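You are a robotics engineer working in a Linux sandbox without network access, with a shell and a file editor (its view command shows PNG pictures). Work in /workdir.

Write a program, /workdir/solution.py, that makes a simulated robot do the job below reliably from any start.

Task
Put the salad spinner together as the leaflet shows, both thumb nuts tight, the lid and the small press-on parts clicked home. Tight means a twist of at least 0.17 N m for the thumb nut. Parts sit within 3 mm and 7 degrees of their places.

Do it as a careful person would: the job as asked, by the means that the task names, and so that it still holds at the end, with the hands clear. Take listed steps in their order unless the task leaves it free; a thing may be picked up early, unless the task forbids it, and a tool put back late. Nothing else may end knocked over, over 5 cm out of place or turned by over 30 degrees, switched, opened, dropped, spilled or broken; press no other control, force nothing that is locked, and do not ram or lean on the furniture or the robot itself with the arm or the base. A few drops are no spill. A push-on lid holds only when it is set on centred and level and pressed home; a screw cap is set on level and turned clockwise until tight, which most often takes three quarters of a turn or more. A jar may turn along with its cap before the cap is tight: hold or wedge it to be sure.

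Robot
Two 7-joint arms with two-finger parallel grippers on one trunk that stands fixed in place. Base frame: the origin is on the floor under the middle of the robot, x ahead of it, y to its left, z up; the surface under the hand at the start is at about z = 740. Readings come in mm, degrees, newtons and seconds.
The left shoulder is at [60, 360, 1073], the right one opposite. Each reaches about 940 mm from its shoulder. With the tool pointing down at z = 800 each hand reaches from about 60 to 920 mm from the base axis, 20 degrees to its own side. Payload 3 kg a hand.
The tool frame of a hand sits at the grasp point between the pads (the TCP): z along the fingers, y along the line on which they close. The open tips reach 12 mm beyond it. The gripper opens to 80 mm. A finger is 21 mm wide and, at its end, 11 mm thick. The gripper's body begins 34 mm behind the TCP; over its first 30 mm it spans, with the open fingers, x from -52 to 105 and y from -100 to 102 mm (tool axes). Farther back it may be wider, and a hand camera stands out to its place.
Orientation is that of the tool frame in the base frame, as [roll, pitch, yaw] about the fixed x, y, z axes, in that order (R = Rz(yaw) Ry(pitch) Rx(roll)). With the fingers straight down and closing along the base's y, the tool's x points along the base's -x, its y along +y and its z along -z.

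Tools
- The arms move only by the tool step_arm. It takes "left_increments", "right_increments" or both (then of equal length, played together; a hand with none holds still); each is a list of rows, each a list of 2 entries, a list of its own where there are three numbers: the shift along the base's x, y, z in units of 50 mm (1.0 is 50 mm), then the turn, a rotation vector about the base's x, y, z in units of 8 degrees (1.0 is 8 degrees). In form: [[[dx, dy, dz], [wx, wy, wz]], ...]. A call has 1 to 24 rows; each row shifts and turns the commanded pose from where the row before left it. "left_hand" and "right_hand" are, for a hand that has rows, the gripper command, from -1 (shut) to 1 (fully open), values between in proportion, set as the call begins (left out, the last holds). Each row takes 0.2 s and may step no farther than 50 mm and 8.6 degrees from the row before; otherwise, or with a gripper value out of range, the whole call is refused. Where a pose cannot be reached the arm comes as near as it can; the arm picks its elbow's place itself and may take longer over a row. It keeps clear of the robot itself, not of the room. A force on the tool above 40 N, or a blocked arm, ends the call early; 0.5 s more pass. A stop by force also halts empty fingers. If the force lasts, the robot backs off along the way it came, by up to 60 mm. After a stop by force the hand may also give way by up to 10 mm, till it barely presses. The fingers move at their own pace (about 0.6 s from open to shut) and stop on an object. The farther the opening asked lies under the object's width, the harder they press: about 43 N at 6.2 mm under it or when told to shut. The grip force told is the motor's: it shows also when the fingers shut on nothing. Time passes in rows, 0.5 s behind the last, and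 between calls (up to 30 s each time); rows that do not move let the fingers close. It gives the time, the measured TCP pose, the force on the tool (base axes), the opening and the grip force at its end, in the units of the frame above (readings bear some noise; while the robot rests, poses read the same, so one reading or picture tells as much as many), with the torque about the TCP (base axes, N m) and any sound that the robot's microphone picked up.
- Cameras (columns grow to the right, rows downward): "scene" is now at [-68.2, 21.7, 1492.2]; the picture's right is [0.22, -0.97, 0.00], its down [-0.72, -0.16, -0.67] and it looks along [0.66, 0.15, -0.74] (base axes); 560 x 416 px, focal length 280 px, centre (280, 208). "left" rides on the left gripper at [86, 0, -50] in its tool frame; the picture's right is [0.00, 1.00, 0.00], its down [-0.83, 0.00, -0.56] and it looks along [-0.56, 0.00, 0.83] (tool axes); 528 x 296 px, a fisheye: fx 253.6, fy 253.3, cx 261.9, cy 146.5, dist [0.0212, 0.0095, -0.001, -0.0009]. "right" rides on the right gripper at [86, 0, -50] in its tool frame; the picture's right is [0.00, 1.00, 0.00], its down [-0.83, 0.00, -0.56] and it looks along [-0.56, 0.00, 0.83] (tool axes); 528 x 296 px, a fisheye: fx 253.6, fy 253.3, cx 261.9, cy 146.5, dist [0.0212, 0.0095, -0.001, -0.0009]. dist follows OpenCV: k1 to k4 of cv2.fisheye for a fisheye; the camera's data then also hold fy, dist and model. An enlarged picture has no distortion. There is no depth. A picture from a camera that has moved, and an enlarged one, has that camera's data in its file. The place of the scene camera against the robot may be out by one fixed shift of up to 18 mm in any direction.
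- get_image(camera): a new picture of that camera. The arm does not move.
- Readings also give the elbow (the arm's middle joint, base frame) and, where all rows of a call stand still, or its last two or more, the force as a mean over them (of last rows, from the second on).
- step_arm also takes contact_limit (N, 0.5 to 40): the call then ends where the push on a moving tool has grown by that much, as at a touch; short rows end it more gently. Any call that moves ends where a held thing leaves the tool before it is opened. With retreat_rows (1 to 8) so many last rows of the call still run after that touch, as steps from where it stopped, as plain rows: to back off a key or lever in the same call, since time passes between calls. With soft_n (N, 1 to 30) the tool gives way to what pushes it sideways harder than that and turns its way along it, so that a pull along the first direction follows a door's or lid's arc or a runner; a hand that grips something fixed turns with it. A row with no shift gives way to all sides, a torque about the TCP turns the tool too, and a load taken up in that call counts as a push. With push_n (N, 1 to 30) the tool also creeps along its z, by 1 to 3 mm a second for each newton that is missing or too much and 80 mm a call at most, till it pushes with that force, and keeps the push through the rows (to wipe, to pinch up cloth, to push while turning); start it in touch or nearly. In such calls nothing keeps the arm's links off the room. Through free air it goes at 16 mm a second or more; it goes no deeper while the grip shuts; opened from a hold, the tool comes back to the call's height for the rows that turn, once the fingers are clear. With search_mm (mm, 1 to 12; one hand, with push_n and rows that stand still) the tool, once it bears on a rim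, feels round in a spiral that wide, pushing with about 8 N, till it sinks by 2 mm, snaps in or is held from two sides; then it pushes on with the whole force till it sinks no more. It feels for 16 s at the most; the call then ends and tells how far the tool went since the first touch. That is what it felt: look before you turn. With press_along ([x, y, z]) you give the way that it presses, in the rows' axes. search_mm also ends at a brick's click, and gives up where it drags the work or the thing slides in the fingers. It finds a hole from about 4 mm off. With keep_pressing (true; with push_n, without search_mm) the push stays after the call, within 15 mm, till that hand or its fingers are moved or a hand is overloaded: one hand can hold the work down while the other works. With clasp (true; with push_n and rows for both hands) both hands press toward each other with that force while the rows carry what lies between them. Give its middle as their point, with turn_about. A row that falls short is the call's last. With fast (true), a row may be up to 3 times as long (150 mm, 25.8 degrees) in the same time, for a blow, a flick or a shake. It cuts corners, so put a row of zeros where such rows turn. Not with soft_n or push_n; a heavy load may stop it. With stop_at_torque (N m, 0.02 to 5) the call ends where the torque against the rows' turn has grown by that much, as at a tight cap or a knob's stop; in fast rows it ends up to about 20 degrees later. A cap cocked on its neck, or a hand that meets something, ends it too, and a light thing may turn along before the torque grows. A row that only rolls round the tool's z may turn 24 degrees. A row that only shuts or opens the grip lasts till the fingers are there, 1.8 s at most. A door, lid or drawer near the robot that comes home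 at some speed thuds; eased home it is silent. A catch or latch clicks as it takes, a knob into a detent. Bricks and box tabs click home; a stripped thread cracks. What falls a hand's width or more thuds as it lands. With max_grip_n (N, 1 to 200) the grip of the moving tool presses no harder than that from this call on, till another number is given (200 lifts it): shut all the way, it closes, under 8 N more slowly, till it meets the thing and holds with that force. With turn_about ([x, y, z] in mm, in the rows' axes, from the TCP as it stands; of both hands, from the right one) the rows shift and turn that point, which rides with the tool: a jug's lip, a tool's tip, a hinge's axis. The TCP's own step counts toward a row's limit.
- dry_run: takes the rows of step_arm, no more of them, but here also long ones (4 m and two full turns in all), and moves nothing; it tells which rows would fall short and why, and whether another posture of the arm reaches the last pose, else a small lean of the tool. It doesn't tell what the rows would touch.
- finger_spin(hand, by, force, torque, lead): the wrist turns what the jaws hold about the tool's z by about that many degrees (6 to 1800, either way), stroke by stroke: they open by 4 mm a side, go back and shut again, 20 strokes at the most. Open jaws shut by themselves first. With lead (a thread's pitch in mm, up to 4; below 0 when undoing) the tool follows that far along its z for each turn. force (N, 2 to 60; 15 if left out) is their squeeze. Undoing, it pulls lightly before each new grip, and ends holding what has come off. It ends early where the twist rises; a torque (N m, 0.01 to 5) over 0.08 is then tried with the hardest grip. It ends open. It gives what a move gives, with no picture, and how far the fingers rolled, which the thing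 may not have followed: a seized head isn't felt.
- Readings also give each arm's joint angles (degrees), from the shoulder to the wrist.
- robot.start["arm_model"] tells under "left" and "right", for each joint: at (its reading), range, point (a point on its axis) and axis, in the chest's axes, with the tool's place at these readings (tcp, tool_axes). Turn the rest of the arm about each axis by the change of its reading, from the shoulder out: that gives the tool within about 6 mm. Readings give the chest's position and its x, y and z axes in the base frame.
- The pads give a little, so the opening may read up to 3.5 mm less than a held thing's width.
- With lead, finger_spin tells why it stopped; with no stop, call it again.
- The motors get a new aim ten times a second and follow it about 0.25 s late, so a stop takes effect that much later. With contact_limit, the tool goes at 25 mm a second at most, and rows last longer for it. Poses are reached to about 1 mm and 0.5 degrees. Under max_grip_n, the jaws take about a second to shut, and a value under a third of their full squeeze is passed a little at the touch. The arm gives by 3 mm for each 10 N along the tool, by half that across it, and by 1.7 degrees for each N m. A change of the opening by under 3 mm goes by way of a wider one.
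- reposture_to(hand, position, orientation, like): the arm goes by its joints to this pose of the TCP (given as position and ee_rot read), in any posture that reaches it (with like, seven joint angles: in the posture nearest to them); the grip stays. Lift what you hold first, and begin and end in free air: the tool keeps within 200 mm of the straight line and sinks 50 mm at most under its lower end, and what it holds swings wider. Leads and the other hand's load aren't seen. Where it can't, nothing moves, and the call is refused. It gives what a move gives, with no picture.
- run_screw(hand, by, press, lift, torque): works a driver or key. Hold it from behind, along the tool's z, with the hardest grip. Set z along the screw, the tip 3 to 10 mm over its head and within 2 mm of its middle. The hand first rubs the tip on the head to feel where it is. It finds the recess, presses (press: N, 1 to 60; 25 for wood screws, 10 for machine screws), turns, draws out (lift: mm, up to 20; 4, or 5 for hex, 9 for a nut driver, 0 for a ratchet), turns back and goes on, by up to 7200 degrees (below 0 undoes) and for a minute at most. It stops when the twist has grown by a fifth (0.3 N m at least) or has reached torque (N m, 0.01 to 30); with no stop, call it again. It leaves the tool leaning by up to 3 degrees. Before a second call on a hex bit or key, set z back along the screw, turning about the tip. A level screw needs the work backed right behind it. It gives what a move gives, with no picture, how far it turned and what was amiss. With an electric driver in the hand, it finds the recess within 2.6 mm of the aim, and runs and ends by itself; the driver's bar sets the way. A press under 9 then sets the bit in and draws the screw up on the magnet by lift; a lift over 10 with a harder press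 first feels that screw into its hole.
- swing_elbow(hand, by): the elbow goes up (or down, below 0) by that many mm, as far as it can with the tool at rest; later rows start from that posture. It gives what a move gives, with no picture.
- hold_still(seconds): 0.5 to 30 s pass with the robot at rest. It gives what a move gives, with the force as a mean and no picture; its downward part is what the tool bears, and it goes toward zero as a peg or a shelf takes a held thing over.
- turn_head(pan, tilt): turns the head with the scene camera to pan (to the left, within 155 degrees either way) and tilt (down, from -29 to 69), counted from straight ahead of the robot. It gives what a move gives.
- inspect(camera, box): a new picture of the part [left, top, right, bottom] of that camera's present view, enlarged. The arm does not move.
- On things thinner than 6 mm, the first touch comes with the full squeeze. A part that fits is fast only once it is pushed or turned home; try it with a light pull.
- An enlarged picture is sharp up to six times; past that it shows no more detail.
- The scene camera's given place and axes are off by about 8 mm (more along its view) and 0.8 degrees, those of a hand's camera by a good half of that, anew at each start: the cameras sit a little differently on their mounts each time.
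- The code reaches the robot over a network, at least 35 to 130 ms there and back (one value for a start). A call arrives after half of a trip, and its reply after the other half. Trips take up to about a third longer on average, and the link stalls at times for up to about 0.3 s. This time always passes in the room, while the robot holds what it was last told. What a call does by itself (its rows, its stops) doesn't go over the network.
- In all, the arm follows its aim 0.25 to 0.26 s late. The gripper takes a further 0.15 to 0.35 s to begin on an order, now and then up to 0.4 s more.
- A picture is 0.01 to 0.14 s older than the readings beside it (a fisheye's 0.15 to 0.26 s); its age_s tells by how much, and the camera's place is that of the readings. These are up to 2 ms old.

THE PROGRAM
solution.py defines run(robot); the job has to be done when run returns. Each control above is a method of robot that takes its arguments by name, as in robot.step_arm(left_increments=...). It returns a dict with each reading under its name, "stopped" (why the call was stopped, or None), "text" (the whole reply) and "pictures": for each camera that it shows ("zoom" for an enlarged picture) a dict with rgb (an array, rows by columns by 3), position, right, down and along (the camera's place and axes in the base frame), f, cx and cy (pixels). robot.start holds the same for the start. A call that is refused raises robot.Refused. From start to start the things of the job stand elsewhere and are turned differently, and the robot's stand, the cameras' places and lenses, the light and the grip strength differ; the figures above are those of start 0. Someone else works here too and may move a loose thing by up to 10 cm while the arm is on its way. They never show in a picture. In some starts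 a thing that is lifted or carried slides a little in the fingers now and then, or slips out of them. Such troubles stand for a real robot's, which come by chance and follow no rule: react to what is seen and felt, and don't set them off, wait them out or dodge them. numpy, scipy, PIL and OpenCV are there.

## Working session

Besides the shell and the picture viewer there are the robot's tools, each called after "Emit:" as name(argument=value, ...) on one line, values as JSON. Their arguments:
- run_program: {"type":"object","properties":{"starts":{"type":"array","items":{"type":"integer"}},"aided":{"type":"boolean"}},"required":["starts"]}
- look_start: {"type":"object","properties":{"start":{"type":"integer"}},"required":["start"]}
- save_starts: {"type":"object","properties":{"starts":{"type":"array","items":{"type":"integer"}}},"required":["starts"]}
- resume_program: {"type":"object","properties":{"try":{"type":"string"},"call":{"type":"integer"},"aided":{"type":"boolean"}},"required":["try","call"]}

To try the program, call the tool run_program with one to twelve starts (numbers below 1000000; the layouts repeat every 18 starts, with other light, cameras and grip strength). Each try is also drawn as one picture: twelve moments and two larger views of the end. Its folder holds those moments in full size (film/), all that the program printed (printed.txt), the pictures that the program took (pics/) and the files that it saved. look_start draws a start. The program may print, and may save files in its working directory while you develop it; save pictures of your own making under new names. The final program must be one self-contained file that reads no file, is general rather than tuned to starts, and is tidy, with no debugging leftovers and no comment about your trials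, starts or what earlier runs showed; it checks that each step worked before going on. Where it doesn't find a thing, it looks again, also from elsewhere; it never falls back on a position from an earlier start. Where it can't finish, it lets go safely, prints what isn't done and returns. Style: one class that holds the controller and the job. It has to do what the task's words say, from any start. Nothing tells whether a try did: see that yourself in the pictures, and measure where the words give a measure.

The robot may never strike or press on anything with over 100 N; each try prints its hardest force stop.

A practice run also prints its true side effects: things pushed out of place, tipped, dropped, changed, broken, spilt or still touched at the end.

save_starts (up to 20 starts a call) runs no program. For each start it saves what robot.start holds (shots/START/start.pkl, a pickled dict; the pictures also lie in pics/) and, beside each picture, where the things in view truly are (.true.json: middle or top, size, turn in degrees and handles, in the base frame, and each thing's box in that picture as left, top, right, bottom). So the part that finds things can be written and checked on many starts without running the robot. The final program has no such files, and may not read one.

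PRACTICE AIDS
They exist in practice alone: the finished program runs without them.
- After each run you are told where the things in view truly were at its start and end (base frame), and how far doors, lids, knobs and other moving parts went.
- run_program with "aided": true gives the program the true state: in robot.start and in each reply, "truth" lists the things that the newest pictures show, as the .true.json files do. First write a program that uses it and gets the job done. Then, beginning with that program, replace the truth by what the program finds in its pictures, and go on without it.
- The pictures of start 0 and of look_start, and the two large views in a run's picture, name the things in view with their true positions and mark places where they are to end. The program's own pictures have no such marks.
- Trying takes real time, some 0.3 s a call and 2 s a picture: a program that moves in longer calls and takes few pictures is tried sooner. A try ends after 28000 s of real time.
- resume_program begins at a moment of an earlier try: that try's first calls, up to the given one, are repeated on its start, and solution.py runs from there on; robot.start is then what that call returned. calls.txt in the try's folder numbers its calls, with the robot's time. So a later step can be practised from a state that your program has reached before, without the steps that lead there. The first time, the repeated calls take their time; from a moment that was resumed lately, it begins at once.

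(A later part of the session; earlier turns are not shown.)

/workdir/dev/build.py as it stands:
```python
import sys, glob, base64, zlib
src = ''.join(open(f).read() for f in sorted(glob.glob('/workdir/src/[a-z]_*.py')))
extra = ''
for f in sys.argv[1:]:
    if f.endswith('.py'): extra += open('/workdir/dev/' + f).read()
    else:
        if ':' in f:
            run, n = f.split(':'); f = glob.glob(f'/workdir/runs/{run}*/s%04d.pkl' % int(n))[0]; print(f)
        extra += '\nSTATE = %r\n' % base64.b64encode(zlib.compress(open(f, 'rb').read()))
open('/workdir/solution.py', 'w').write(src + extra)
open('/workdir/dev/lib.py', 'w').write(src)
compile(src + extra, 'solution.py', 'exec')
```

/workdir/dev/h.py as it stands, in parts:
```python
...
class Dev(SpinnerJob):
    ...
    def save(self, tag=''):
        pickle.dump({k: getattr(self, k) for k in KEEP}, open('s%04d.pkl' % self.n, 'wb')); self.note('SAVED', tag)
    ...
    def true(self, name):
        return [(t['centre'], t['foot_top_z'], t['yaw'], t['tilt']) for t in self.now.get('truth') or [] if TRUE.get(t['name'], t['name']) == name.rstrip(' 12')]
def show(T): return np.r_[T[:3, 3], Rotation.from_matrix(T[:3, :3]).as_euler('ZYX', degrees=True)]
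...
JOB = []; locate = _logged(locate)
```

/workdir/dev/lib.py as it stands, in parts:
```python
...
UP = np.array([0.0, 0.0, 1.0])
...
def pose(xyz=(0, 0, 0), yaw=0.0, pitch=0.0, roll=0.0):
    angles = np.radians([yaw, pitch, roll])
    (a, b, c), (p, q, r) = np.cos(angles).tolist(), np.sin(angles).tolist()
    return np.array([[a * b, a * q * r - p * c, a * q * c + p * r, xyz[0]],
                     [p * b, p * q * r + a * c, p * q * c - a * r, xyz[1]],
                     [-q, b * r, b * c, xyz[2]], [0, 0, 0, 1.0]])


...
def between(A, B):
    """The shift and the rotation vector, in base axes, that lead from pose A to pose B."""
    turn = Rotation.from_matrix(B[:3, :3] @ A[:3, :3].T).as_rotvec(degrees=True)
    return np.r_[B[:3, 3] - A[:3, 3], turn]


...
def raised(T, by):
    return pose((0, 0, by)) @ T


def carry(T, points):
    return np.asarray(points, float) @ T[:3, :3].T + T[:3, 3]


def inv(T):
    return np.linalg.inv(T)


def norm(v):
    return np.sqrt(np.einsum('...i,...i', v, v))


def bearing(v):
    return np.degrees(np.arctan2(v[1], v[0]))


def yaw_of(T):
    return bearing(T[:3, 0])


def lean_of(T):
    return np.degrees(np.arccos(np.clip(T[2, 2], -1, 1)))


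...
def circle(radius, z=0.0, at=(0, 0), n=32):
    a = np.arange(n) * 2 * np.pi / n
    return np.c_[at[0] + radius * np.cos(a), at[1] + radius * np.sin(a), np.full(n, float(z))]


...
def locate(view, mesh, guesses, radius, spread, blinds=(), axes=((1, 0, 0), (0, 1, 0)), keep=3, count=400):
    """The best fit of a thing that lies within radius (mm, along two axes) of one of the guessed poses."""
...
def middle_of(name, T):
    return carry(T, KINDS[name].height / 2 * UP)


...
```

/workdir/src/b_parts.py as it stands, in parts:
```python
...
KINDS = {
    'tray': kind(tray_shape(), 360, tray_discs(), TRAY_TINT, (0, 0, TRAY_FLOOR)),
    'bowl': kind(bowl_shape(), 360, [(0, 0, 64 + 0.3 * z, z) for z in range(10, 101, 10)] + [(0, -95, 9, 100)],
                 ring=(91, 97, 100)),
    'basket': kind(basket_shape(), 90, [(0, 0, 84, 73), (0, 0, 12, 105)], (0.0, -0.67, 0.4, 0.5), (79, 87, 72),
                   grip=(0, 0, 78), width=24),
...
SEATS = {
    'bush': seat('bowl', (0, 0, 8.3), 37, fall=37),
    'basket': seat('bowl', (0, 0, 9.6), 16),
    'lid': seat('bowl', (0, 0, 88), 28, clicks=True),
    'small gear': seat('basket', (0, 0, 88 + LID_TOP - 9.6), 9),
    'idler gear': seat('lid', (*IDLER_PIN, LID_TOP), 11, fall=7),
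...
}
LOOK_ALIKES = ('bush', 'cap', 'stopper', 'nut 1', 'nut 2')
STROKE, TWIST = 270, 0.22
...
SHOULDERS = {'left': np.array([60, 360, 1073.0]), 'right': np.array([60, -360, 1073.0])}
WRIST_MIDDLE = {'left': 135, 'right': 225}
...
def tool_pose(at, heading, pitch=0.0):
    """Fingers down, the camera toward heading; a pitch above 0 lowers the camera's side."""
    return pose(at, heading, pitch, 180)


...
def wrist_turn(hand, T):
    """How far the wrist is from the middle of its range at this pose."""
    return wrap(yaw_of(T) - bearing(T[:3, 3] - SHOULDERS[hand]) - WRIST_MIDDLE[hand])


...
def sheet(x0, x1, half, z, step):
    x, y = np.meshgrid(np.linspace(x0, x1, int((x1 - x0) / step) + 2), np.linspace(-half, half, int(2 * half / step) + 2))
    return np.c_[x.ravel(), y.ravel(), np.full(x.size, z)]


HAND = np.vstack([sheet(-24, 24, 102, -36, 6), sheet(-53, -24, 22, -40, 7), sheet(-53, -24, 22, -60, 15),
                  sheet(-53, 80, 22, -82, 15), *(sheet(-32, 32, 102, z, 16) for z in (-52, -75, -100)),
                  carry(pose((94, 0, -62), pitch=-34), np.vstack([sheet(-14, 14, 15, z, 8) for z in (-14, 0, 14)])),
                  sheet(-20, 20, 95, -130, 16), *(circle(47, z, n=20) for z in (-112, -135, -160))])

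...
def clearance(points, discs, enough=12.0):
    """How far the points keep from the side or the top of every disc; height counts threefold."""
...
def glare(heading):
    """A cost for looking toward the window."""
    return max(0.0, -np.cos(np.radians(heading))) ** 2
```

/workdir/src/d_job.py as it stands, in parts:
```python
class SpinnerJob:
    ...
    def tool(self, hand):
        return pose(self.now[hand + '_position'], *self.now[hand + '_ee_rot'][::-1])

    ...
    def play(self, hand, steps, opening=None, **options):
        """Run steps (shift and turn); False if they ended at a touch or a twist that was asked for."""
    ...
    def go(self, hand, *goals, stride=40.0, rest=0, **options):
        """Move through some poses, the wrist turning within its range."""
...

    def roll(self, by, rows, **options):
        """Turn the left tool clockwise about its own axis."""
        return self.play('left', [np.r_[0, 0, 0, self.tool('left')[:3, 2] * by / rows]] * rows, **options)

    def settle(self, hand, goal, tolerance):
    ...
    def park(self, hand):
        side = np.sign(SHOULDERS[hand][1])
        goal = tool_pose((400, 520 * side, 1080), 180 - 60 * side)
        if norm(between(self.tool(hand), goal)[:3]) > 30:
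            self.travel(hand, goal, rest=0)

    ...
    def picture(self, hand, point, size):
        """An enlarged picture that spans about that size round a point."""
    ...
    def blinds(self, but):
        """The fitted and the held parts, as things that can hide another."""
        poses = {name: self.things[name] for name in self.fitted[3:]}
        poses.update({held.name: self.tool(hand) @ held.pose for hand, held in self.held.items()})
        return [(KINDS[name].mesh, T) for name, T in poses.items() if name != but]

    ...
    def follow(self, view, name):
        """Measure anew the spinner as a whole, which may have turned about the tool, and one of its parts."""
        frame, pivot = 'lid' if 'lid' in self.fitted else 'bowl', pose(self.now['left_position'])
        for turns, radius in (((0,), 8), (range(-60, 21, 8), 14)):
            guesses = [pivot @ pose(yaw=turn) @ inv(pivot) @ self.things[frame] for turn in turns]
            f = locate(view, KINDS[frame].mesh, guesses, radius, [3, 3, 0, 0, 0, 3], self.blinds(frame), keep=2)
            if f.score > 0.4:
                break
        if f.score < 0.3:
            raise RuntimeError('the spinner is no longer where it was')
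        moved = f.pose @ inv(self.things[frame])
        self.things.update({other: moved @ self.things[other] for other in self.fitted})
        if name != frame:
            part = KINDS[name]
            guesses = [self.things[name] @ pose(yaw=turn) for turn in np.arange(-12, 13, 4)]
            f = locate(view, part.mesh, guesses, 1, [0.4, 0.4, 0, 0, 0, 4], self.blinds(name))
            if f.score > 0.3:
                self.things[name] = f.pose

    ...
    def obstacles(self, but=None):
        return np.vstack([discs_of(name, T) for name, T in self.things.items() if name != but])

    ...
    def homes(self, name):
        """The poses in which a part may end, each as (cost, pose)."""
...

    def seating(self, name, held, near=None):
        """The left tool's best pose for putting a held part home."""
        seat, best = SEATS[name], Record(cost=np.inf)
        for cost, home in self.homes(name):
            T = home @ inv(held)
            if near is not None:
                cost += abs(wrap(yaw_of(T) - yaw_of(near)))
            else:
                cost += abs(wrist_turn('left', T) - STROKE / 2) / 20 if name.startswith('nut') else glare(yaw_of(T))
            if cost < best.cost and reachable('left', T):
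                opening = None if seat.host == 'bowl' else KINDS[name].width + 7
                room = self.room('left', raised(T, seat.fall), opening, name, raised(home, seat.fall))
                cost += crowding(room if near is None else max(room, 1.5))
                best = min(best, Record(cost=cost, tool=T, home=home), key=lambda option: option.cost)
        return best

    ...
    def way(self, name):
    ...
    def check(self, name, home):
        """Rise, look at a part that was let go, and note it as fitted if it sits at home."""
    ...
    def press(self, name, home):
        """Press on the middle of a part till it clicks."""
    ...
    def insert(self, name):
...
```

```bash
cd /workdir && sed -n 300,530p src/d_job.py; echo ------; cat dev/h.py; echo ------; cat dev/e9.py; echo -----; cat dev/mk0.py dev/data.py dev/t13.py dev/pm.py
```

```text
        for way in grasps(name, P, PITCHES if KINDS[name].radius > 60 else (0,), offsets) if lean_of(P) < 20 else ():
            if way.cost < best.cost and reachable('left', way.tool):
                way.cost += crowding(self.room('left', way.tool, way.width + 10, name, P, others))
                if way.cost < best.cost and self.seating(name, inv(way.tool) @ P).cost < np.inf:
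                    best, way.hand, way.rest = way, 'left', None
        return best

    def way_round(self, name, P, tilt):
        """The best grasp with which a hand can put a part down at a tilt, where it is easier to take."""
        options, others, tried = [], self.obstacles(name), set()
        for way in grasps(name, P):
            axis, pitch = way.tool[:3, :3].T @ P[:3, 2], way.pitch
            if abs(tilt - lean_of(P)) > 20:
                upright = np.degrees(np.arctan2(-axis[0], -axis[2]))
                pitch = min(wrap(upright + tilt), wrap(upright - tilt), key=abs) if abs(axis[1]) < 0.3 else 180
            lean = abs(pitch - np.clip(pitch, PITCHES[0], PITCHES[-1]))
            for hand in SHOULDERS:
                if lean < 21 and reachable(hand, way.tool) and sum(option.cost < way.cost + 1 for option in options) < 12:
                    cost = way.cost + lean / 2 + crowding(self.room(hand, way.tool, way.width + 10, name, P, others))
                    if cost < np.inf:
                        options.append(Record(**{**vars(way), 'cost': cost, 'hand': hand, 'last_pitch': pitch}))
        spots = {hand: self.spots(hand, name, P) for hand in SHOULDERS}
        for way in sorted(options, key=lambda option: option.cost)[:12]:
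            for spot in spots[way.hand][:12 if tilt else None]:
                for way.release, Q in put_downs(way.hand, name, inv(way.tool) @ P, spot, way.last_pitch):
                    yaw = bearing(Q[:3, 2]) if tilt else yaw_of(Q) * bool(KINDS[name].period)
                    way.rest, key = resting(name, spot, yaw, tilt) if tilt else pose(spot, yaw), (*spot, yaw // 15)
                    if key not in tried and clearance(carry(Q, KINDS[name].mesh.points), others) > 8 \
                            and self.room(way.hand, way.release, way.width + 14, name, Q, others) > 4:
                        tried.add(key)
                        if (self.way_round(name, way.rest, 0) if tilt else self.way_in(name, way.rest)).cost < 6 + 10 * bool(tilt):
                            return way
        return Record(cost=np.inf)

    def way(self, name):
        P = self.things[name]
        best = self.way_in(name, P)
        if best.cost > 6:
            way = self.way_round(name, P, 0)
            if way.cost == np.inf and lean_of(P) > 45:
                way = self.way_round(name, P, min(90, lean_of(P)))
            best = way if way.cost + 4 < best.cost else best
        return best

    def shoves(self, name):
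        """The ways to push the spinner a little farther from a part, as (shift, the left tool's first pose)."""
        bowl, loose = self.things['bowl'][:3, 3], [other for other in self.things if other not in self.fitted]
        discs = np.vstack([discs_of(other, self.things[other]) for other in loose])
        shifts = [polar(40, angle) - self.shoved for angle in range(0, 360, 20)] if 'lid' in self.fitted or len(self.fitted) == 1 else []
        for shift in sorted(shifts, key=lambda shift: -norm(bowl + shift - self.things[name][:3, 3]))[:8]:
            outline = np.vstack([circle(r, z, n=90) for r, z in ((68, 5), (80, 45), (102, 75))]) + bowl + shift
            for turn in (0, 180) if norm(shift) > 10 and clearance(outline, discs) > 3 else ():
                T = tool_pose(bowl + polar(-112, bearing(shift), 102), bearing(shift) + turn)
                if reachable('left', T) and self.room('left', T, 80) > 4:
                    yield shift, T
                    break

    def plan(self, name):
        """How to take a part; where the spinner leaves too little room for that, how to push it aside first."""
        best, things = self.way(name), self.things
        best.shove = None
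        for shift, T in list(self.shoves(name)) if best.cost > 9 and name not in ('basket', 'lid') else ():
            self.things = {other: pose(shift * (other in self.fitted)) @ P for other, P in things.items()}
            cost, self.things = self.way(name).cost + 4, things
            if cost < best.cost:
                best = Record(cost=cost, shove=shift, tool=T)
                break
        if best.cost == np.inf:
            raise RuntimeError(f'there is no room to take the {name}')
        return best

    # ------------------------------------------------------------ handling

    def sink(self, hand, goal, limit, stride=2.5):
        """Go down to a pose till the push grows by the limit; gives the height that is left."""
        self.go(hand, goal, stride=stride, contact_limit=limit)
        return self.tool(hand)[2, 3] - goal[2, 3]

    def grasp(self, name, way):
        hand, options = way.hand, grasps(name, self.things[name], [way.pitch], [way.offset])
        G = min((option.tool for option in options), key=lambda T: norm(between(T, way.tool)[3:]))
        self.settle(hand, raised(G, self.tool(hand)[2, 3] - G[2, 3]), 1.5)
        if self.sink(hand, raised(G, 5), 4, 5) > 4:
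            raise RuntimeError(f'the fingers met something on their way to the {name}')
        self.settle(hand, raised(G, 5), 0.8)
        self.sink(hand, G, 4)
        self.close_on(hand, name, way.width)

    def close_on(self, hand, name, width):
        self.squeeze(hand, 0)
        if not width - 6 < self.opening(hand) < width + 3:
            self.squeeze(hand, width + 14)
            raise RuntimeError(f'the {name} was not gripped')
        self.held[hand] = Record(name=name, width=self.opening(hand), pose=inv(self.tool(hand)) @ self.things.pop(name))

    def let_go(self, hand, wider=8):
        held = self.held.pop(hand)
        self.things[held.name] = self.tool(hand) @ held.pose
        self.squeeze(hand, held.width + wider)

    def put_down(self, hand, T, rest):
        name = self.held[hand].name
        self.travel(hand, raised(T, 25), rest=0)
        if self.sink(hand, raised(T, 6), 4, 5) > 4 or self.sink(hand, raised(T, -4), 3) > 9:
            raise RuntimeError(f'the place for the {name} is not free')
        self.let_go(hand, 14)
        self.things[name] = rest

    def fetch(self, name):
        """Get a part into the left hand, by way of another place where that is needed."""
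        for _ in range(8):
            way = self.plan(name)
            if way.shove is not None:
                self.shove(way)
                continue
            self.take_turn(way.hand)
            top = carry(self.things[name], KINDS[name].mesh.points)[:, 2].max()
            self.travel(way.hand, raised(way.tool, max(40, top + 36 - way.tool[2, 3])), way.width + 10)
            if self.examine(way.hand, name):
                self.grasp(name, way)
                if way.rest is None:
                    return
                self.put_down(way.hand, way.release, way.rest)
        raise RuntimeError(f'the {name} could not be brought within reach')

    def bring(self, name):
        """Take a part and hold it just over its home."""
        seat = SEATS[name]
        self.fetch(name)
        held = self.held['left']
        way = self.seating(name, held.pose)
        if way.cost == np.inf:
            raise RuntimeError(f'there is no room to fit the {name}')
        self.travel('left', raised(way.tool, max(seat.entry + 12, 110 * (name == 'basket'))))
        view = self.picture('left', middle_of(name, self.tool('left') @ held.pose), 400)
        self.measure_hold('left', view)
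        if name not in ('basket', 'lid'):
            self.follow(view, seat.host)
        way = self.seating(name, held.pose, way.tool)
        if self.sink('left', raised(way.tool, seat.entry + 3), 4, 5) > 4:
            raise RuntimeError(f'the {name} met something on its way')
        self.settle('left', raised(way.tool, max(seat.entry + 2, seat.fall) if name != 'bush' else seat.fall), 0.35)
        return way

    def check(self, name, home):
        """Rise, look at a part that was let go, and note it as fitted if it sits at home."""
        part, here = KINDS[name], self.tool('left')
        self.go('left', raised(here, 25), raised(here, max(45, home[2, 3] + part.height + 30 - here[2, 3])), stride=15, rest=2)
        view = self.picture('left', middle_of(name, home), 2 * part.radius + 40)
        guesses = [home @ pose(yaw=turn) for turn in ((-8, -4, 0, 4, 8) if part.period else (0,))]
        f = locate(view, part.mesh, guesses, 12, [0.5, 0.5, 4, 3, 3, 4], self.blinds(name), (UP, here[:3, 1]))
        off = between(home, f.pose)
        self.things[name] = f.pose
        if f.score < 0.3 or norm(off[:3]) > 2.5 or lean_of(f.pose) > 5:
            raise RuntimeError(f'the {name} does not sit at home')
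        self.things[name] = pose((*f.pose[:2, 3], home[2, 3]), yaw_of(f.pose))
        self.fitted.append(name)

    def press(self, name, home):
        """Press on the middle of a part till it clicks."""
        at = (-8, 0, LID_TOP) if name == 'lid' else (0, 0, KINDS[name].height)
        heading = yaw_of(home) + 180 if name == 'lid' else yaw_of(self.tool('left'))
        T = tool_pose(carry(home, at) + 12.3 * UP, heading)
        self.go('left', raised(self.tool('left'), 30), stride=15)
        self.squeeze('left', 24 if name == 'lid' else 0)
        self.go('left', raised(T, 12), stride=15)
        for limit in (6, 8, 8):
            if not self.clicked:
                self.sink('left', raised(T, -8), limit)

    def regrip(self, name):
        """Let go of a nut on its stud, turn the wrist back, look, and take the nut again by its middle."""
        part = KINDS[name]
        self.let_go('left', 12)
        self.go('left', raised(self.tool('left'), 16))
        self.roll(wrist_turn('left', self.tool('left')) - STROKE / 2, 12)
        self.play('left', [np.zeros(6)] * 2)
        view = self.picture('left', self.things[name][:3, 3], 400)
        self.follow(view, 'lid')
        stud = self.homes(name)[0][1]
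        f = locate(view, part.mesh, [raised(stud, by) for by in (0, 2, 4, 6)], 1, [0.5, 0.5, 2, 0, 0, 0])
        if f.score < 0.3:
            raise RuntimeError(f'the {name} is not on its stud')
        self.things[name] = f.pose
        G = tool_pose(carry(f.pose, part.grip + UP), yaw_of(self.tool('left')))
        self.go('left', raised(G, 14), G, stride=8)
        self.settle('left', G, 0.8)
        self.close_on('left', name, part.width)

    def tighten(self):
        """Twist the held nut, pushing so that the spinner stands fast; False if it is not yet down or not yet tight."""
        twists, height = [], self.tool('left')[2, 3]
        while len(twists) < 12 and self.tool('left')[2, 3] > height - 2.5:
            self.roll(4, 1, push_n=15)
            twists.append(self.now['left_moment'][2])
            if len(twists) > 3 and not 0.08 < np.mean(twists[-3:]) < TWIST + 0.05:
                break
        return len(twists) > 3 and np.convolve(twists, np.ones(4) / 4, 'valid').max() > TWIST

    def screw_on(self, name):
        """Run a nut down its stud stroke by stroke, and tighten it."""
        snug = False
        for _ in range(24):
            if not snug:
                snug = not self.roll(wrist_turn('left', self.tool('left')) + STROKE / 2, 24, push_n=4, stop_at_torque=0.1)
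            elif self.tighten():
                return
            else:
                snug = False
            self.regrip(name)
        raise RuntimeError(f'the {name} does not get tight')

    def insert(self, name):
        seat, way = SEATS[name], self.bring(name)
        self.clicked = False
        if name != 'bush':
            self.sink('left', raised(way.tool, seat.fall or -2), 5)
        if name.startswith('nut'):
            self.screw_on(name)
        self.let_go('left')
        if seat.clicks and not self.clicked:
            self.press(name, way.home)
        self.check(name, way.home)
------

import pickle, time, base64, zlib, traceback
np.set_printoptions(precision=1, suppress=True, linewidth=200)
TRUE = {'spinner bowl': 'bowl', 'pivot bush': 'bush', 'spinner basket': 'basket', 'spinner lid': 'lid', 'gear cover': 'cover', 'thumb nut': 'nut', 'drain stopper': 'stopper', 'brake button': 'button', 'spinner crank': 'crank', 'spinner grip': 'grip', 'axle cap': 'cap', 'gear tray': 'tray'}
KEEP = ('things', 'fitted', 'held', 'ground', 'leaflet', 'shoved', 'correction', 'n', 'mount')
class Dev(SpinnerJob):
    n = 0; verbose = False; log = None
    def __init__(self, robot):
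        extra = 0
        if 'left' not in robot.start.get('pictures', {}) or 'left_position' not in robot.start:
            st = dict(robot.hold_still(seconds=0.5)); st['pictures'] = {h: robot.get_image(camera=h)['pictures'][h] for h in ('left', 'right')}
            robot.start = st; extra = 3
        super().__init__(robot)
        self.log = open('log.txt', 'w')
        if 'STATE' in globals():
            self.__dict__.update(pickle.loads(zlib.decompress(base64.b64decode(STATE))))
        self.n += extra
    def note(self, *a): print(f'#{self.n} {self.now["clock"]:.0f}s', *a, file=self.log, flush=True)
    def save(self, tag=''):
        pickle.dump({k: getattr(self, k) for k in KEEP}, open('s%04d.pkl' % self.n, 'wb')); self.note('SAVED', tag)
    def call(self, control, **a):
        r = super().call(control, **a); self.n += 1
        if control == 'inspect':
            p = dict(r['pictures']['zoom']); p['state'] = {k: v for k, v in self.now.items() if k not in ('pictures', 'text', 'truth', 'arm_model')}; p['truth'] = r.get('truth'); p['hand'] = a['camera']; p['corr'] = self.correction.get(a['camera'])
            p['job'] = {k: getattr(self, k) for k in KEEP}
            pickle.dump(p, open('p%04d.pkl' % self.n, 'wb'))
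        odd = {k: v for k, v in r.items() if not k.startswith(('left', 'right', 'chest', 'head', 'clock', 'text', 'truth', 'pictures', 'stopped in', 'stops so far')) and v}
        if odd.get('stopped'): odd['stopped'] = odd['stopped'].split(';')[0][:70]
        h = a.get('hand') or a.get('camera') or ('left' if 'left_increments' in a or control != 'step_arm' else 'right')
        who = '<'.join(f.name for f in traceback.extract_stack()[-2::-1] if f.name in vars(SpinnerJob) and f.name not in ('play', 'go', 'call'))[:40]
        self.note(h[0], control if control != 'step_arm' else '', who, *self.reading(h), odd or '')
        return r
    def reading(self, h):
        L = self.now
        return L[h + '_position'], L[h + '_ee_rot'], 'F', L[h + '_force'], 'M', L[h + '_moment'], 'w', L[h + '_gripper_width']
    def say(self, h, tag='', *more): print(f'#{self.n}', tag, *self.reading(h), *more)
    def true(self, name):
        return [(t['centre'], t['foot_top_z'], t['yaw'], t['tilt']) for t in self.now.get('truth') or [] if TRUE.get(t['name'], t['name']) == name.rstrip(' 12')]
def show(T): return np.r_[T[:3, 3], Rotation.from_matrix(T[:3, :3]).as_euler('ZYX', degrees=True)]
CAL0 = {'left': twist(np.array([0.214, 2.633, 7.496, 0.063, 0.321, -0.211])), 'right': twist(np.array([-3.494, -1.775, -5.914, -0.387, 0.314, -0.148])), }
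def _logged(fn):
    def wrapper(view, mesh, guesses, *a, **k):
        f = fn(view, mesh, guesses, *a, **k)
        if JOB: JOB[0].note('   locate', [n for n in KINDS if KINDS[n].mesh is mesh][0], show(f.pose), 'moved', between(guesses[len(guesses) // 2], f.pose), 'score %.2f' % f.score, f.seen)
        return f
    return wrapper
JOB = []; locate = _logged(locate)
------
def run(robot):
    j = Dev(robot); JOB.append(j)
    j.roll(48, 8, push_n=4)
    j.squeeze('left', 29); j.go('left', raised(j.tool('left'), 16))
    T = tool_pose((613, 297, 877), -96.5); j.go('left', raised(T, 16), T); j.settle('left', T, 0.6)
    P = np.array([595, 330, 905.0])
    for k in range(9):
        j.play('left', [np.r_[0, 0, 0, -UP * 7.5]] * 4); j.picture('left', carry(j.tool('left'), (0, 0, 10)), 400)
        print(j.now['left_position'], j.now['left_ee_rot'], j.now['left_force'], j.now['left_moment'], j.true('lid')[0][::2])
    j.call('get_image', camera='scene')
-----
from t13 import *
T = pickle.load(open('/workdir/runs/018_start0/truth.pkl', 'rb')); j = job(T)
j.things['bowl'] = pose((564.1, 288.6, 740), 83); j.things['lid'] = pose((564.1, 288.6, 828), 83); j.things['basket'] = pose((564.7, 288.8, 749.6), -98); j.things['bush'] = pose((564.1, 288.6, 748.3))
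CAL0 = {'left': twist(np.array([0.214, 2.633, 7.496, 0.063, 0.321, -0.211])), 'right': twist(np.array([-3.494, -1.775, -5.914, -0.387, 0.314, -0.148])), }
pickle.dump(dict(things=j.things, fitted=['bowl', 'bush', 'basket', 'lid'], held={}, ground=j.ground, leaflet=j.leaflet, shoved=np.zeros(3), correction=CAL0, n=115), open('/workdir/dev/s0.pkl', 'wb'))
import pickle, glob, sys, time
from lib import *
from truth import merged, TRUE
from tools import draw
from mont import mont
np.set_printoptions(precision=2, suppress=True, linewidth=190)
def show(T): return np.r_[T[:3, 3], Rotation.from_matrix(T[:3, :3]).as_euler('ZYX', degrees=True)]
OFF = {'bowl': (0, -4.4), 'cover': (15, -7.6), 'crank': (15.5, 0)}
def true_pose(t):
    P = pose((*t['centre'][:2], t['foot_top_z'][0]), t['yaw'])
    return P @ pose((-np.array(OFF.get(t['name'], (0, 0)) + (0,))))
def getview(f, corr=None):
    p = pickle.load(open(f, 'rb')); h = p['hand']
    v = view_of(p, (corr[h] if corr else p.get('corr', np.eye(4)))); v.hand = h; v.truth = p['truth']; s = p['state']
    v.tool = pose(s[h + '_position'], *s[h + '_ee_rot'][::-1]); v.opening = s[h + '_gripper_width']; v.blinds = fingers(v.tool, v.opening); v.name = f; return v
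RUNS = sorted(glob.glob('/workdir/runs/01[78]_*'), key=lambda r: int(r.split('start')[1]))
def dataset(r, calibrated=True):
    corr = pickle.load(open(r + '/cal.pkl', 'rb')) if calibrated else None
    vs = [getview(f, corr) for f in sorted(glob.glob(r + '/p????.pkl'))]
    return Record(over=vs[:4] + vs[8:14], cover=vs[4:8], lid=vs[14:], truth=merged([v.truth for v in vs]), name=r.split('start')[1])
from data import *
from truth import truth
from multiprocessing import Pool
def world(T):
    things = {}
    for t in T:
        n = t['name']
        if n == 'nut': n = 'nut 2' if 'nut 1' in things else 'nut 1'
        if n not in KINDS: continue
        things[n] = true_pose(t) if t['tilt'] < 5 else resting(n, np.array([*t['centre'][:2], t['foot_top_z'][0]]), t['yaw'], KINDS[n].rests[0])
    return things
def job(T):
    things = world(T); L = [t for t in T if t['name'] == 'leaflet']
    j = SpinnerJob.__new__(SpinnerJob); j.things = things; j.fitted = ['bowl']; j.held = {}; j.shoved = np.zeros(3); j.leaflet = pose((*L[0]['centre'][:2], 740), L[0]['yaw'] + 90) if L else pose((1020, 200, 740))
    j.ground = cv2.convexHull(np.vstack([carry(T, KINDS[n].mesh.points)[:, :2] for n, T in things.items()]).astype(np.float32)); return j
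def one(a):
    s, seed = a
    T = pickle.load(open([r for r in RUNS if r.endswith(f'start{s}')][0] + '/truth.pkl', 'rb')) if s not in (11, 12, 17) else truth(s)
    j = job(T); out = [str(s)]; t0 = time.time(); rng = np.random.default_rng(seed * 100 + s)
    for n in SEATS:
        if seed and rng.random() < 0.5:
            for _ in range(30):
                P = j.things[n]; at = middle_of(n, P) + polar(rng.uniform(30, 100), rng.uniform(0, 360)); at[2] = floor_at(j.things['tray'], at)
                Q = resting(n, at, rng.uniform(0, 360), rng.choice([0, *KINDS[n].rests]) if seed > 1 else 0)
                if clearance(carry(Q, KINDS[n].mesh.points), j.obstacles(n)) > 5 and cv2.pointPolygonTest(j.ground, tuple(at[:2]), True) > 0: j.things[n] = Q; break
        for k in range(5):
            t1 = time.time()
            try: w = j.plan(n)
            except RuntimeError as e: out.append(f'FAIL {n} {show(j.things[n]).round()} {time.time()-t1:.0f}s'); w = None; break
            if w.shove is not None:
                j.things = {o: pose(w.shove * (o in j.fitted)) @ P for o, P in j.things.items()}; j.shoved = j.shoved + w.shove; out.append(f'SHOVE[{time.time()-t1:.0f}s]'); continue
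            p = tool_angles(w.tool)[1]
            if w.rest is not None: out.append(f'{n}:{w.hand[0]}{p:.0f}' + ('L' if lean_of(j.things[n]) > 45 else '') + (f'({w.cost:.0f})' if w.cost > 7 else '') + (f'[{time.time()-t1:.0f}s]' if time.time() - t1 > 4 else '')); j.things[n] = w.rest
            else:
                if abs(p) > 1 or w.cost > 5: out.append(f'{n}=>{p:.0f}({w.cost:.0f})')
                break
        e = j.seating(n, inv(w.tool) @ j.things[n]) if w else None
        j.things[n] = e.home if e else j.homes(n)[0][1]; j.fitted.append(n)
        if 0: out.append(f'<{n} {e.cost:.1f} h{yaw_of(e.tool)-yaw_of(j.things["bowl"]):.0f}>' if e else '')
    return ' '.join(out) + f' {time.time()-t0:.0f}s'
if __name__ == '__main__':
    for r in Pool(2).imap(one, [(s, int(sys.argv[1])) for s in range(18)]): print(r, flush=True)
import sys, pickle, glob
from mont import mont
import numpy as np, cv2
from PIL import Image
run = glob.glob('/workdir/runs/%03d_*' % int(sys.argv[1]))[0]
cols, size = int(sys.argv[2]), int(sys.argv[3])
fs = [f for a in sys.argv[4:] for f in ([run + '/p%04d.pkl' % int(a)] if '-' not in a else [g for g in sorted(glob.glob(run + '/p????.pkl')) if int(a.split('-')[0]) <= int(g[-8:-4]) <= int(a.split('-')[1])])] or sorted(glob.glob(run + '/p????.pkl'))
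ims = []
for f in fs:
    im = cv2.resize(np.ascontiguousarray(pickle.load(open(f, 'rb'))['rgb'][::-1, ::-1]), (size, size), interpolation=cv2.INTER_AREA)
    cv2.putText(im, f[-8:-4], (3, 14), 0, .5, (255, 255, 0), 1); ims.append(im)
mont(ims, '/workdir/v/m.png', cols, rot=False)
```

```bash
cd /workdir && cp -r src /workdir/dev/src_ctx4 && python - <<'EOF'
import re
p='src/b_parts.py'; s=open(p).read()
s=s.replace("""                  sheet(-20, 20, 95, -130, 16), *(circle(47, z, n=20) for z in (-112, -135, -160))])""","""                  sheet(-12, 12, 30, -22, 6) - [0, 62, 0], sheet(-20, 20, 95, -130, 16),
                  *(circle(47, z, n=20) for z in (-112, -135, -160))])""")
open(p,'w').write(s)
p='src/d_job.py'; s=open(p).read()
s=s.replace('''    def roll(self, by, rows, **options):
        """Turn the left tool clockwise about its own axis."""
        return self.play('left', [np.r_[0, 0, 0, self.tool('left')[:3, 2] * by / rows]] * rows, **options)
''','''    def roll(self, by, stride, **options):
        """Turn the upright left tool clockwise."""
        rows = int(abs(by) / stride) + 1
        return self.play('left', [np.r_[0, 0, 0, -UP * by / rows]] * rows, **options)
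''')
s=s.replace('''    def seating(self, name, held, near=None):
        """The left tool's best pose for putting a held part home."""
        seat, best = SEATS[name], Record(cost=np.inf)
''','''    def stroke(self, name):
        """The first and the last turn of the wrist in the longest clockwise stroke that has room on a nut."""
        at, others = carry(self.homes(name)[0][1], KINDS[name].grip), self.obstacles(name)
        turns, middle = np.arange(STROKE / 2, -STROKE / 2 - 1, -5), bearing(at - SHOULDERS['left']) + WRIST_MIDDLE['left']
        runs = ndimage.label([clearance(carry(tool_pose(at, middle + turn), HAND), others) > 8 for turn in turns])[0]
        return turns[runs == 1 + np.argmax(np.bincount(runs)[1:])][[0, -1]]

    def seating(self, name, held, near=None):
        """The left tool's best pose for putting a held part home."""
        seat, best, first = SEATS[name], Record(cost=np.inf), self.stroke(name)[0] if name in NUTS else None
''')
s=s.replace("cost += abs(wrist_turn('left', T) - STROKE / 2) / 20 if name.startswith('nut') else glare(yaw_of(T))","cost += abs(wrist_turn('left', T) - first + 5) / 5 if name in NUTS else glare(yaw_of(T))")
s=s.replace("self.roll(wrist_turn('left', self.tool('left')) - STROKE / 2, 12)","self.roll(wrist_turn('left', self.tool('left')) - self.stroke(name)[0], 22)")
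s=s.replace("self.roll(4, 1, push_n=15)","self.roll(4, 5, push_n=15)")
s=s.replace("self.roll(wrist_turn('left', self.tool('left')) + STROKE / 2, 24, push_n=4, stop_at_torque=0.1)","self.roll(wrist_turn('left', self.tool('left')) - self.stroke(name)[1], 11.7, push_n=4, stop_at_torque=0.1)")
s=s.replace("for _ in range(24):\n            if not snug","for _ in range(40):\n            if not snug")
s=s.replace("if name.startswith('nut'):","if name in NUTS:")
s=s.replace('''        for turns, radius in (((0,), 8), (range(-60, 21, 8), 14)):
            guesses = [pivot @ pose(yaw=turn) @ inv(pivot) @ self.things[frame] for turn in turns]
            f = locate(view, KINDS[frame].mesh, guesses, radius, [3, 3, 0, 0, 0, 3], self.blinds(frame), keep=2)
            if f.score > 0.4:
                break
''','''        f = Record(score=0.0)
        for turns, radius in (((0,), 8), (range(-90, 21, 6), 14)):
            if f.score < 0.65:
                guesses = [pivot @ pose(yaw=turn) @ inv(pivot) @ self.things[frame] for turn in turns]
                found = locate(view, KINDS[frame].mesh, guesses, radius, [3, 3, 0, 0, 0, 3], self.blinds(frame), keep=2)
                f = max(f, found, key=lambda f: f.score)
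''')
open(p,'w').write(s)
p='src/b_parts.py'; s=open(p).read()
s=s.replace("LOOK_ALIKES = ('bush', 'cap', 'stopper', 'nut 1', 'nut 2')","NUTS = ('nut 1', 'nut 2')\nLOOK_ALIKES = ('bush', 'cap', 'stopper', *NUTS)")
open(p,'w').write(s)
EOF
cat > dev/e9.py <<'EOF'
def run(robot):
    j = Dev(robot); JOB.append(j)
    for name in SEATS:
        if name in j.fitted: continue
        try:
            j.insert(name); print(name, 'ok', j.n, 'clicked', j.clicked, show(j.things[name]), j.true(name))
        except RuntimeError as e:
            print(name, 'FAILED', e, j.n, 'clicked', j.clicked, show(j.things.get(name, np.eye(4))), j.true(name))
            if name in NUTS or j.held or name not in j.things: break
            j.fitted.append(name)
        j.save(name)
    j.park('left')
EOF
export OMP_NUM_THREADS=1 OPENBLAS_NUM_THREADS=1; python dev/build.py h.py e9.py 028:347
```

```text
/workdir/runs/028_start0/s0347.pkl
```

Emit:
resume_program(try="028_start0", call=347, aided=true)

```text
start 0: the program ran to its end; ended at 692 s after 143 calls; force stops 0; side effects: none; picture: runs/035_start0/film.png
truly, at the start (base frame, mm): spinner bowl middle [566.0, 288.0, 790.0], turned 83.0 degrees; pivot bush middle [653.0, -65.0, 752.0], turned -131.0 degrees; spinner basket middle [757.0, 531.0, 792.0], turned -91.0 degrees; small gear middle [623.0, -221.0, 745.0], turned -13.0 degrees; idler gear middle [601.0, 114.0, 745.0], turned 67.0 degrees; large gear middle [660.0, 6.0, 768.0], turned -90.0 degrees; gear cover middle [745.0, -64.0, 758.0], turned -90.0 degrees; spinner crank middle [523.0, -245.0, 753.0], turned 53.0 degrees; spinner lid middle [541.0, 525.0, 778.0], turned 3.0 degrees; thumb nut middle [725.0, 136.0, 747.0], turned -64.0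 degrees; thumb nut middle [483.0, 96.0, 747.0], turned 175.0 degrees; brake button middle [821.0, -114.0, 751.0], turned 180.0 degrees; drain stopper middle [478.0, 144.0, 751.0], turned 56.0 degrees; axle cap middle [455.0, -128.0, 746.0], turned 134.0 degrees; spinner grip middle [846.0, 8.0, 750.0], turned 94.0 degrees; gear tray middle [645.0, -64.0, 749.0], turned -90.0 degrees
truly, at the end (base frame, mm): spinner bowl middle [573.0, 280.0, 790.0], turned 66.0 degrees; spinner basket middle [570.0, 282.0, 802.0], turned -115.0 degrees; large gear middle [594.0, 335.0, 869.0], turned -21.0 degrees; gear cover middle [584.0, 292.0, 859.0], turned 66.0 degrees; spinner crank middle [523.0, -245.0, 753.0], turned 53.0 degrees; spinner lid middle [570.0, 282.0, 866.0], turned 66.0 degrees; thumb nut middle [549.0, 234.0, 868.0], turned -37.0 degrees; thumb nut middle [622.0, 285.0, 868.0], turned -67.0 degrees; brake button middle [821.0, -114.0, 751.0], turned 180.0 degrees; drain stopper middle [478.0, 144.0, 751.0], turned 56.0 degrees; axle cap middle [455.0, -128.0, 746.0], turned 134.0 degrees; spinner grip middle [846.0, 8.0, 750.0], turned 94.0 degrees; red napkin middle [616.0, -596.0, 762.0]
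solution.py:758: UserWarning: Gimbal lock detected. Setting third angle to zero since it is not possible to uniquely determine all angles.
  return locate(view, part.mesh, guesses, radius, [4, 4, 0, 0, 0, 8], blinds, keep=2, count=count)
nut 2 FAILED the nut 2 does not sit at home 488 clicked False [619.9 288.2 861.3 152.1  -0.7   1.3] [([549.0, 234.0, 868.0], [861.0, 875.0], -37.0, 0), ([622.0, 285.0, 868.0], [861.0, 875.0], -67.0, 0)]
```

```bash
cd /workdir && cut -c1-200 runs/035_start0/log.txt | grep -v "settle" | sed -e 's/screw_on<insert//' | awk 'NR>25' | grep -v -E "squeeze|go<regrip| regrip< \[" | tail -75
```

```text
#384 537s l inspect picture<regrip< [610.1, 295.3, 895.1] [-179.9, 0.1, -97.0] F [0.3, -0.1, -0.5] M [0.0, 0.01, 0.02] w 32.6 
#384 537s    locate lid [561.5 278.3 828.   82.1   0.    0. ] moved [ 0.  -0.1  0.   0.   0.   0.1] score 0.81 154
#384 537s    locate nut 1 [610.3 296.4 866.7  82.1   0.    0. ] moved [-0.1  0.6  0.7  0.   0.   0. ] score 0.72 336
#388 545s l  roll< [609.9, 295.7, 882.4] [179.7, 0.0, 73.4] F [0.3, -1.9, 3.0] M [-0.04, 0.04, 0.01] w 20.2 
#391 549s l  roll<regrip< [610.2, 296.1, 896.8] [-179.9, 0.0, -95.8] F [0.2, -0.8, -0.1] M [0.0, 0.0, 0.02] w 32.4 
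#393 550s l inspect picture<regrip< [610.1, 296.1, 896.8] [-179.9, 0.0, -96.4] F [0.0, -0.4, -0.1] M [-0.01, 0.01, 0.01] w 32.4 
#393 550s    locate lid [561.6 278.4 828.   82.2   0.    0. ] moved [0.1 0.1 0.  0.  0.  0.1] score 0.87 156
#393 550s    locate nut 1 [610.3 296.8 866.1  82.2   0.    0. ] moved [-0.1  0.8  0.1  0.   0.   0. ] score 0.73 336
#396 557s l  roll< [609.9, 295.5, 882.4] [179.6, -0.1, 73.1] F [0.7, -1.6, 3.2] M [0.02, 0.1, -0.01] w 20.6 
#399 561s l  roll<regrip< [609.6, 296.3, 896.9] [179.9, -0.1, -96.3] F [-1.0, -0.4, -0.3] M [-0.01, -0.05, -0.02] w 32.6 
#401 562s l inspect picture<regrip< [609.6, 296.4, 896.9] [179.9, -0.1, -96.6] F [0.1, 0.3, -0.8] M [0.02, -0.01, 0.01] w 32.6 
#401 562s    locate lid [561.5 278.7 828.   82.3   0.    0. ] moved [-0.2  0.2  0.   0.   0.   0.1] score 0.87 154
#401 562s    locate nut 1 [610.1 295.4 866.9  82.3   0.    0. ] moved [-0.2 -1.   0.9  0.   0.   0. ] score 0.72 336
#404 569s l  roll< [610.4, 295.8, 883.5] [179.9, -0.1, 73.3] F [1.5, 0.8, 3.6] M [-0.02, 0.12, -0.02] w 20.5 
#407 574s l  roll<regrip< [610.0, 295.6, 896.6] [179.9, -0.2, -95.7] F [0.5, -0.6, -0.4] M [0.01, 0.02, -0.02] w 33.0 
#409 575s l inspect picture<regrip< [609.8, 295.8, 897.1] [179.9, -0.2, -96.2] F [-0.2, -0.5, -0.8] M [-0.01, 0.0, -0.01] w 33.0 
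#409 575s    locate lid [561.3 277.8 828.   81.8   0.    0. ] moved [-0.2 -0.9  0.   0.   0.  -0.5] score 0.85 154
#409 575s    locate nut 1 [610.3 295.7 865.   81.8   0.    0. ] moved [ 0.1  0.6 -1.   0.   0.   0. ] score 0.72 335
#412 581s l  roll< [610.2, 295.1, 880.5] [179.8, 0.3, 73.2] F [-0.4, -1.2, 5.2] M [0.0, 0.03, 0.01] w 20.0 
#415 586s l  roll<regrip< [610.0, 296.2, 894.2] [-179.9, 0.2, -96.0] F [1.1, 0.2, -0.2] M [0.01, -0.06, 0.02] w 32.3 
#417 587s l inspect picture<regrip< [610.0, 296.2, 894.3] [-179.9, 0.2, -96.6] F [0.0, 0.2, -0.6] M [-0.01, 0.0, -0.03] w 32.3 
#417 587s    locate lid [561.5 278.2 828.   81.8   0.    0. ] moved [ 0.2  0.4  0.   0.   0.  -0. ] score 0.85 152
#417 587s    locate nut 1 [610.3 296.2 864.5  81.8   0.    0. ] moved [-0.1  0.8 -1.5  0.   0.   0. ] score 0.72 336
#420 594s l  roll< [610.5, 294.9, 881.7] [-179.9, 0.3, 73.3] F [-2.7, -2.2, 6.1] M [0.01, -0.02, -0.02] w 20.3 
#423 599s l  roll<regrip< [610.4, 296.3, 895.8] [179.8, 0.0, -95.9] F [-0.3, -0.3, -0.6] M [0.01, 0.0, 0.0] w 32.6 
#425 600s l inspect picture<regrip< [610.5, 296.3, 895.9] [179.8, 0.0, -96.4] F [0.7, -0.3, -0.8] M [-0.01, 0.02, 0.01] w 32.6 
#425 600s    locate lid [561.5 278.3 828.   81.9   0.    0. ] moved [0.  0.  0.  0.  0.  0.1] score 0.87 150
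#425 600s    locate nut 1 [610.2 294.6 865.3  81.9   0.    0. ] moved [-0.2 -0.9 -0.7  0.   0.   0. ] score 0.72 335
#428 607s l  roll< [612.0, 294.3, 882.1] [-179.9, 0.1, 73.1] F [5.1, 1.0, 2.9] M [-0.01, 0.1, -0.01] w 20.5 
#431 612s l  roll<regrip< [610.0, 294.6, 895.4] [-179.9, -0.2, -96.3] F [0.1, 0.2, -0.2] M [-0.02, -0.03, -0.03] w 32.3 
#433 613s l inspect picture<regrip< [610.1, 294.3, 895.8] [-179.8, -0.2, -96.9] F [-1.0, 0.1, -0.3] M [0.01, 0.01, -0.01] w 32.3 
#433 613s    locate lid [562.5 277.3 828.   79.8   0.    0. ] moved [ 1.1 -1.   0.   0.   0.  -2.1] score 0.84 152
#433 613s    locate nut 1 [612.  292.5 864.2  79.8   0.    0. ] moved [-0.1 -0.2 -1.8  0.   0.   0. ] score 0.75 335
#437 620s l  roll< [613.2, 293.0, 879.5] [-180.0, 0.1, 67.6] F [2.2, -0.4, 4.6] M [0.06, 0.1, 0.0] w 20.3 
#440 625s l  roll<regrip< [612.2, 292.0, 892.5] [180.0, -0.1, -96.3] F [-0.4, 0.1, -0.8] M [0.01, 0.0, -0.02] w 32.2 
#442 626s l inspect picture<regrip< [612.3, 292.2, 892.6] [-180.0, 0.0, -96.8] F [-0.8, 0.9, -0.1] M [-0.02, -0.03, -0.04] w 32.2 
#442 626s    locate lid [563.2 277.4 828.   79.    0.    0. ] moved [ 0.7  0.1  0.   0.   0.  -0.8] score 0.87 145
#442 626s    locate nut 1 [612.9 291.3 864.2  79.    0.    0. ] moved [-0.1 -0.9 -1.8  0.   0.   0. ] score 0.77 336
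#445 633s l  roll< [614.2, 290.6, 881.8] [179.8, -0.1, 67.8] F [6.7, -0.4, 4.3] M [-0.02, 0.16, 0.01] w 20.6 
#448 638s l  roll<regrip< [612.0, 291.1, 895.1] [179.9, 0.0, -96.5] F [-0.4, 0.1, -0.2] M [-0.03, 0.0, -0.01] w 32.7 
#450 638s l inspect picture<regrip< [612.0, 291.0, 895.0] [179.9, 0.0, -97.1] F [0.0, 0.4, 0.2] M [-0.01, 0.0, 0.0] w 32.7 
#450 638s    locate lid [564.1 276.  828.   77.3   0.    0. ] moved [ 0.9 -1.4  0.   0.   0.  -1.6] score 0.87 149
#450 638s    locate nut 1 [614.  288.6 863.6  77.3   0.    0. ] moved [-0.2 -0.7 -2.4  0.   0.   0. ] score 0.69 336
#454 646s l  roll< [615.0, 289.0, 879.3] [179.9, 0.0, 67.6] F [1.7, 2.1, 3.5] M [0.01, 0.12, -0.01] w 20.4 
#457 651s l  roll<regrip< [613.8, 287.9, 893.9] [-179.8, -0.1, -96.7] F [0.1, -0.9, -0.4] M [0.02, 0.03, -0.01] w 32.1 
#459 652s l inspect picture<regrip< [613.8, 288.4, 893.7] [-179.8, -0.1, -97.2] F [-0.7, -0.2, -0.5] M [-0.02, -0.04, -0.03] w 32.1 
#459 652s    locate lid [564.7 275.7 828.   76.6   0.    0. ] moved [ 0.6 -0.3  0.   0.   0.  -0.7] score 0.85 151
#459 652s    locate nut 1 [614.9 287.4 863.2  76.6   0.    0. ] moved [-0.1 -1.  -2.8  0.   0.   0. ] score 0.78 336
#462 659s l  roll< [617.7, 287.0, 879.4] [179.8, 0.2, 67.1] F [4.5, -1.3, 4.2] M [-0.01, 0.21, 0.01] w 20.8 
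#465 664s l  roll<regrip< [615.3, 287.3, 892.4] [-180.0, 0.1, -97.0] F [0.2, 0.1, -0.1] M [-0.04, 0.01, 0.0] w 32.5 
#467 665s l inspect picture<regrip< [615.3, 287.1, 892.4] [179.9, 0.1, -97.6] F [-1.2, -1.1, -0.4] M [0.0, -0.01, 0.01] w 32.5 
#467 665s    locate lid [566.6 276.7 828.   74.2   0.    0. ] moved [ 2.   1.   0.   0.   0.  -2.4] score 0.60 187
#467 665s    locate lid [566.6 276.7 828.   72.5   0.    0. ] moved [ -1.  -30.9   0.    0.    0.   31.8] score 0.82 188
#467 665s    locate nut 1 [617.6 285.5 862.1  72.5   0.    0. ] moved [-0.1 -0.2 -3.9  0.   0.   0. ] score 0.71 336
#470 670s l  roll< [618.2, 285.1, 878.7] [-179.9, 0.2, -156.2] F [2.2, 1.1, 0.0] M [0.02, 0.01, -0.03] w 20.5 {'stopped': 'stopped in row 7 (left hand): the torque grew by the amount as
#473 674s l  roll<regrip< [617.7, 285.6, 894.7] [-179.9, 0.1, -97.2] F [-0.6, -0.5, 0.1] M [0.01, 0.01, -0.03] w 32.5 
#475 674s l inspect picture<regrip< [617.6, 285.5, 895.0] [-179.9, 0.1, -97.8] F [-0.5, -1.0, -0.9] M [0.0, -0.01, 0.02] w 32.5 
#475 674s    locate lid [567.2 277.3 828.   71.1   0.    0. ] moved [ 0.5  0.6  0.   0.   0.  -1.4] score 0.85 192
#475 674s    locate nut 1 [618.4 284.8 861.9  71.1   0.    0. ] moved [-0.1 -0.3 -4.1  0.   0.   0. ] score 0.71 335
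#478 678s l  roll<tighten< [619.9, 284.7, 878.6] [179.8, -0.1, -101.4] F [-2.6, 1.8, 12.2] M [0.0, 0.18, 0.08] w 20.4 
#479 679s l  roll<tighten< [620.0, 284.7, 878.6] [179.9, -0.1, -105.3] F [-2.8, 1.9, 13.5] M [0.0, 0.21, 0.08] w 20.4 
#480 680s l  roll<tighten< [620.0, 284.7, 878.6] [180.0, -0.1, -109.4] F [-3.9, 2.0, 14.9] M [-0.03, 0.2, 0.1] w 20.4 
#481 680s l  roll<tighten< [620.0, 284.7, 878.5] [-179.9, 0.0, -113.2] F [-4.0, 2.0, 14.8] M [0.02, 0.2, 0.14] w 20.4 
#482 681s l  roll<tighten< [620.2, 284.7, 878.5] [-179.8, -0.1, -117.3] F [-4.5, 2.7, 16.5] M [0.07, 0.04, 0.21] w 20.4 
#483 682s l  roll<tighten< [620.2, 284.7, 878.4] [-179.8, -0.1, -121.2] F [-3.6, 1.5, 13.7] M [0.02, 0.0, 0.26] w 20.4 
#484 683s l  roll<tighten< [620.6, 284.8, 878.2] [-179.9, 0.2, -125.1] F [-4.2, 2.1, 16.6] M [-0.04, 0.05, 0.29] w 20.4 
#485 684s l  roll<tighten< [621.5, 284.6, 878.1] [-179.7, 0.4, -128.9] F [-2.1, 3.1, 15.6] M [0.12, 0.09, 0.34] w 20.4 
#487 687s l  check<insert [619.3, 284.6, 915.0] [-180.0, 0.0, -129.5] F [0.0, 0.3, -1.0] M [0.02, -0.04, 0.05] w 28.3 
#488 687s l inspect picture<check<insert [619.3, 284.6, 915.0] [-180.0, 0.0, -129.5] F [0.0, 0.3, -1.0] M [0.02, -0.04, 0.05] w 28.3 
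#488 687s    locate nut 1 [619.9 288.2 861.3 152.1  -0.7   1.3] moved [ 9.5 -7.7 -0.7 -0.8  1.2  0.1] score 0.13 239
#489 689s l  travel<park [620.3, 284.6, 945.6] [-180.0, 0.0, -129.5] F [0.3, -0.1, -0.2] M [0.01, -0.02, -0.02] w 28.3 
#490 692s l  travel<park [397.9, 517.7, 1080.8] [-179.8, 0.2, 119.7] F [0.3, -1.0, -0.5] M [0.0, 0.03, -0.01] w 28.3 
```

```bash
cd /workdir && python - <<'EOF'
p='src/d_job.py'; s=open(p).read()
old=s[s.index("    def check(self, name, home):"):s.index("    def press(self, name, home):")]
new='''    def check(self, name, place):
        """Rise, look at a part that was let go, and note it as fitted if it sits at that place on its host."""
        part, here, host = KINDS[name], self.tool('left'), SEATS[name].host
        home = self.things[host] @ place
        self.go('left', raised(here, 25), raised(here, max(45, home[2, 3] + part.height + 30 - here[2, 3])), stride=15, rest=2)
        view = self.picture('left', middle_of(name, home), 400)
        if name in NUTS:
            self.follow(view, host)
            home = self.things[host] @ place
        guesses = [home @ pose(yaw=turn) for turn in ((-8, -4, 0, 4, 8) if part.period else (0,))]
        f = locate(view, part.mesh, guesses, 12, [0.5, 0.5, 4, 3, 3, 4], self.blinds(name), (UP, here[:3, 1]))
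        off = between(home, f.pose)
        self.things[name] = f.pose
        if f.score < 0.3 or norm(off[:3]) > 2.5 or lean_of(f.pose) > 5:
            raise RuntimeError(f'the {name} does not sit at home')
        self.things[name] = pose((*f.pose[:2, 3], home[2, 3]), yaw_of(f.pose))
        self.fitted.append(name)

'''
s=s.replace(old,new)
s=s.replace('''        self.clicked = False
        if name != 'bush':''','''        place, self.clicked = inv(self.things[seat.host]) @ way.home, False
        if name != 'bush':''')
s=s.replace("self.check(name, way.home)","self.check(name, place)")
open(p,'w').write(s)
EOF
cat > dev/e9.py <<'EOF'
import warnings; warnings.simplefilter('ignore')
def run(robot):
    j = Dev(robot); JOB.append(j)
    for name in SEATS:
        if name in j.fitted or name == 'nut 2': continue
        try:
            j.insert(name); print(name, 'ok', j.n, 'clicked', j.clicked, show(j.things[name]), j.true(name))
        except RuntimeError as e:
            print(name, 'FAILED', e, j.n, 'clicked', j.clicked, show(j.things.get(name, np.eye(4))), j.true(name))
            if name in NUTS or j.held or name not in j.things: break
            j.fitted.append(name)
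        j.save(name)
    j.park('left')
EOF
export OMP_NUM_THREADS=1 OPENBLAS_NUM_THREADS=1; python dev/build.py h.py e9.py 028:347
```

```text
/workdir/runs/028_start0/s0347.pkl
```

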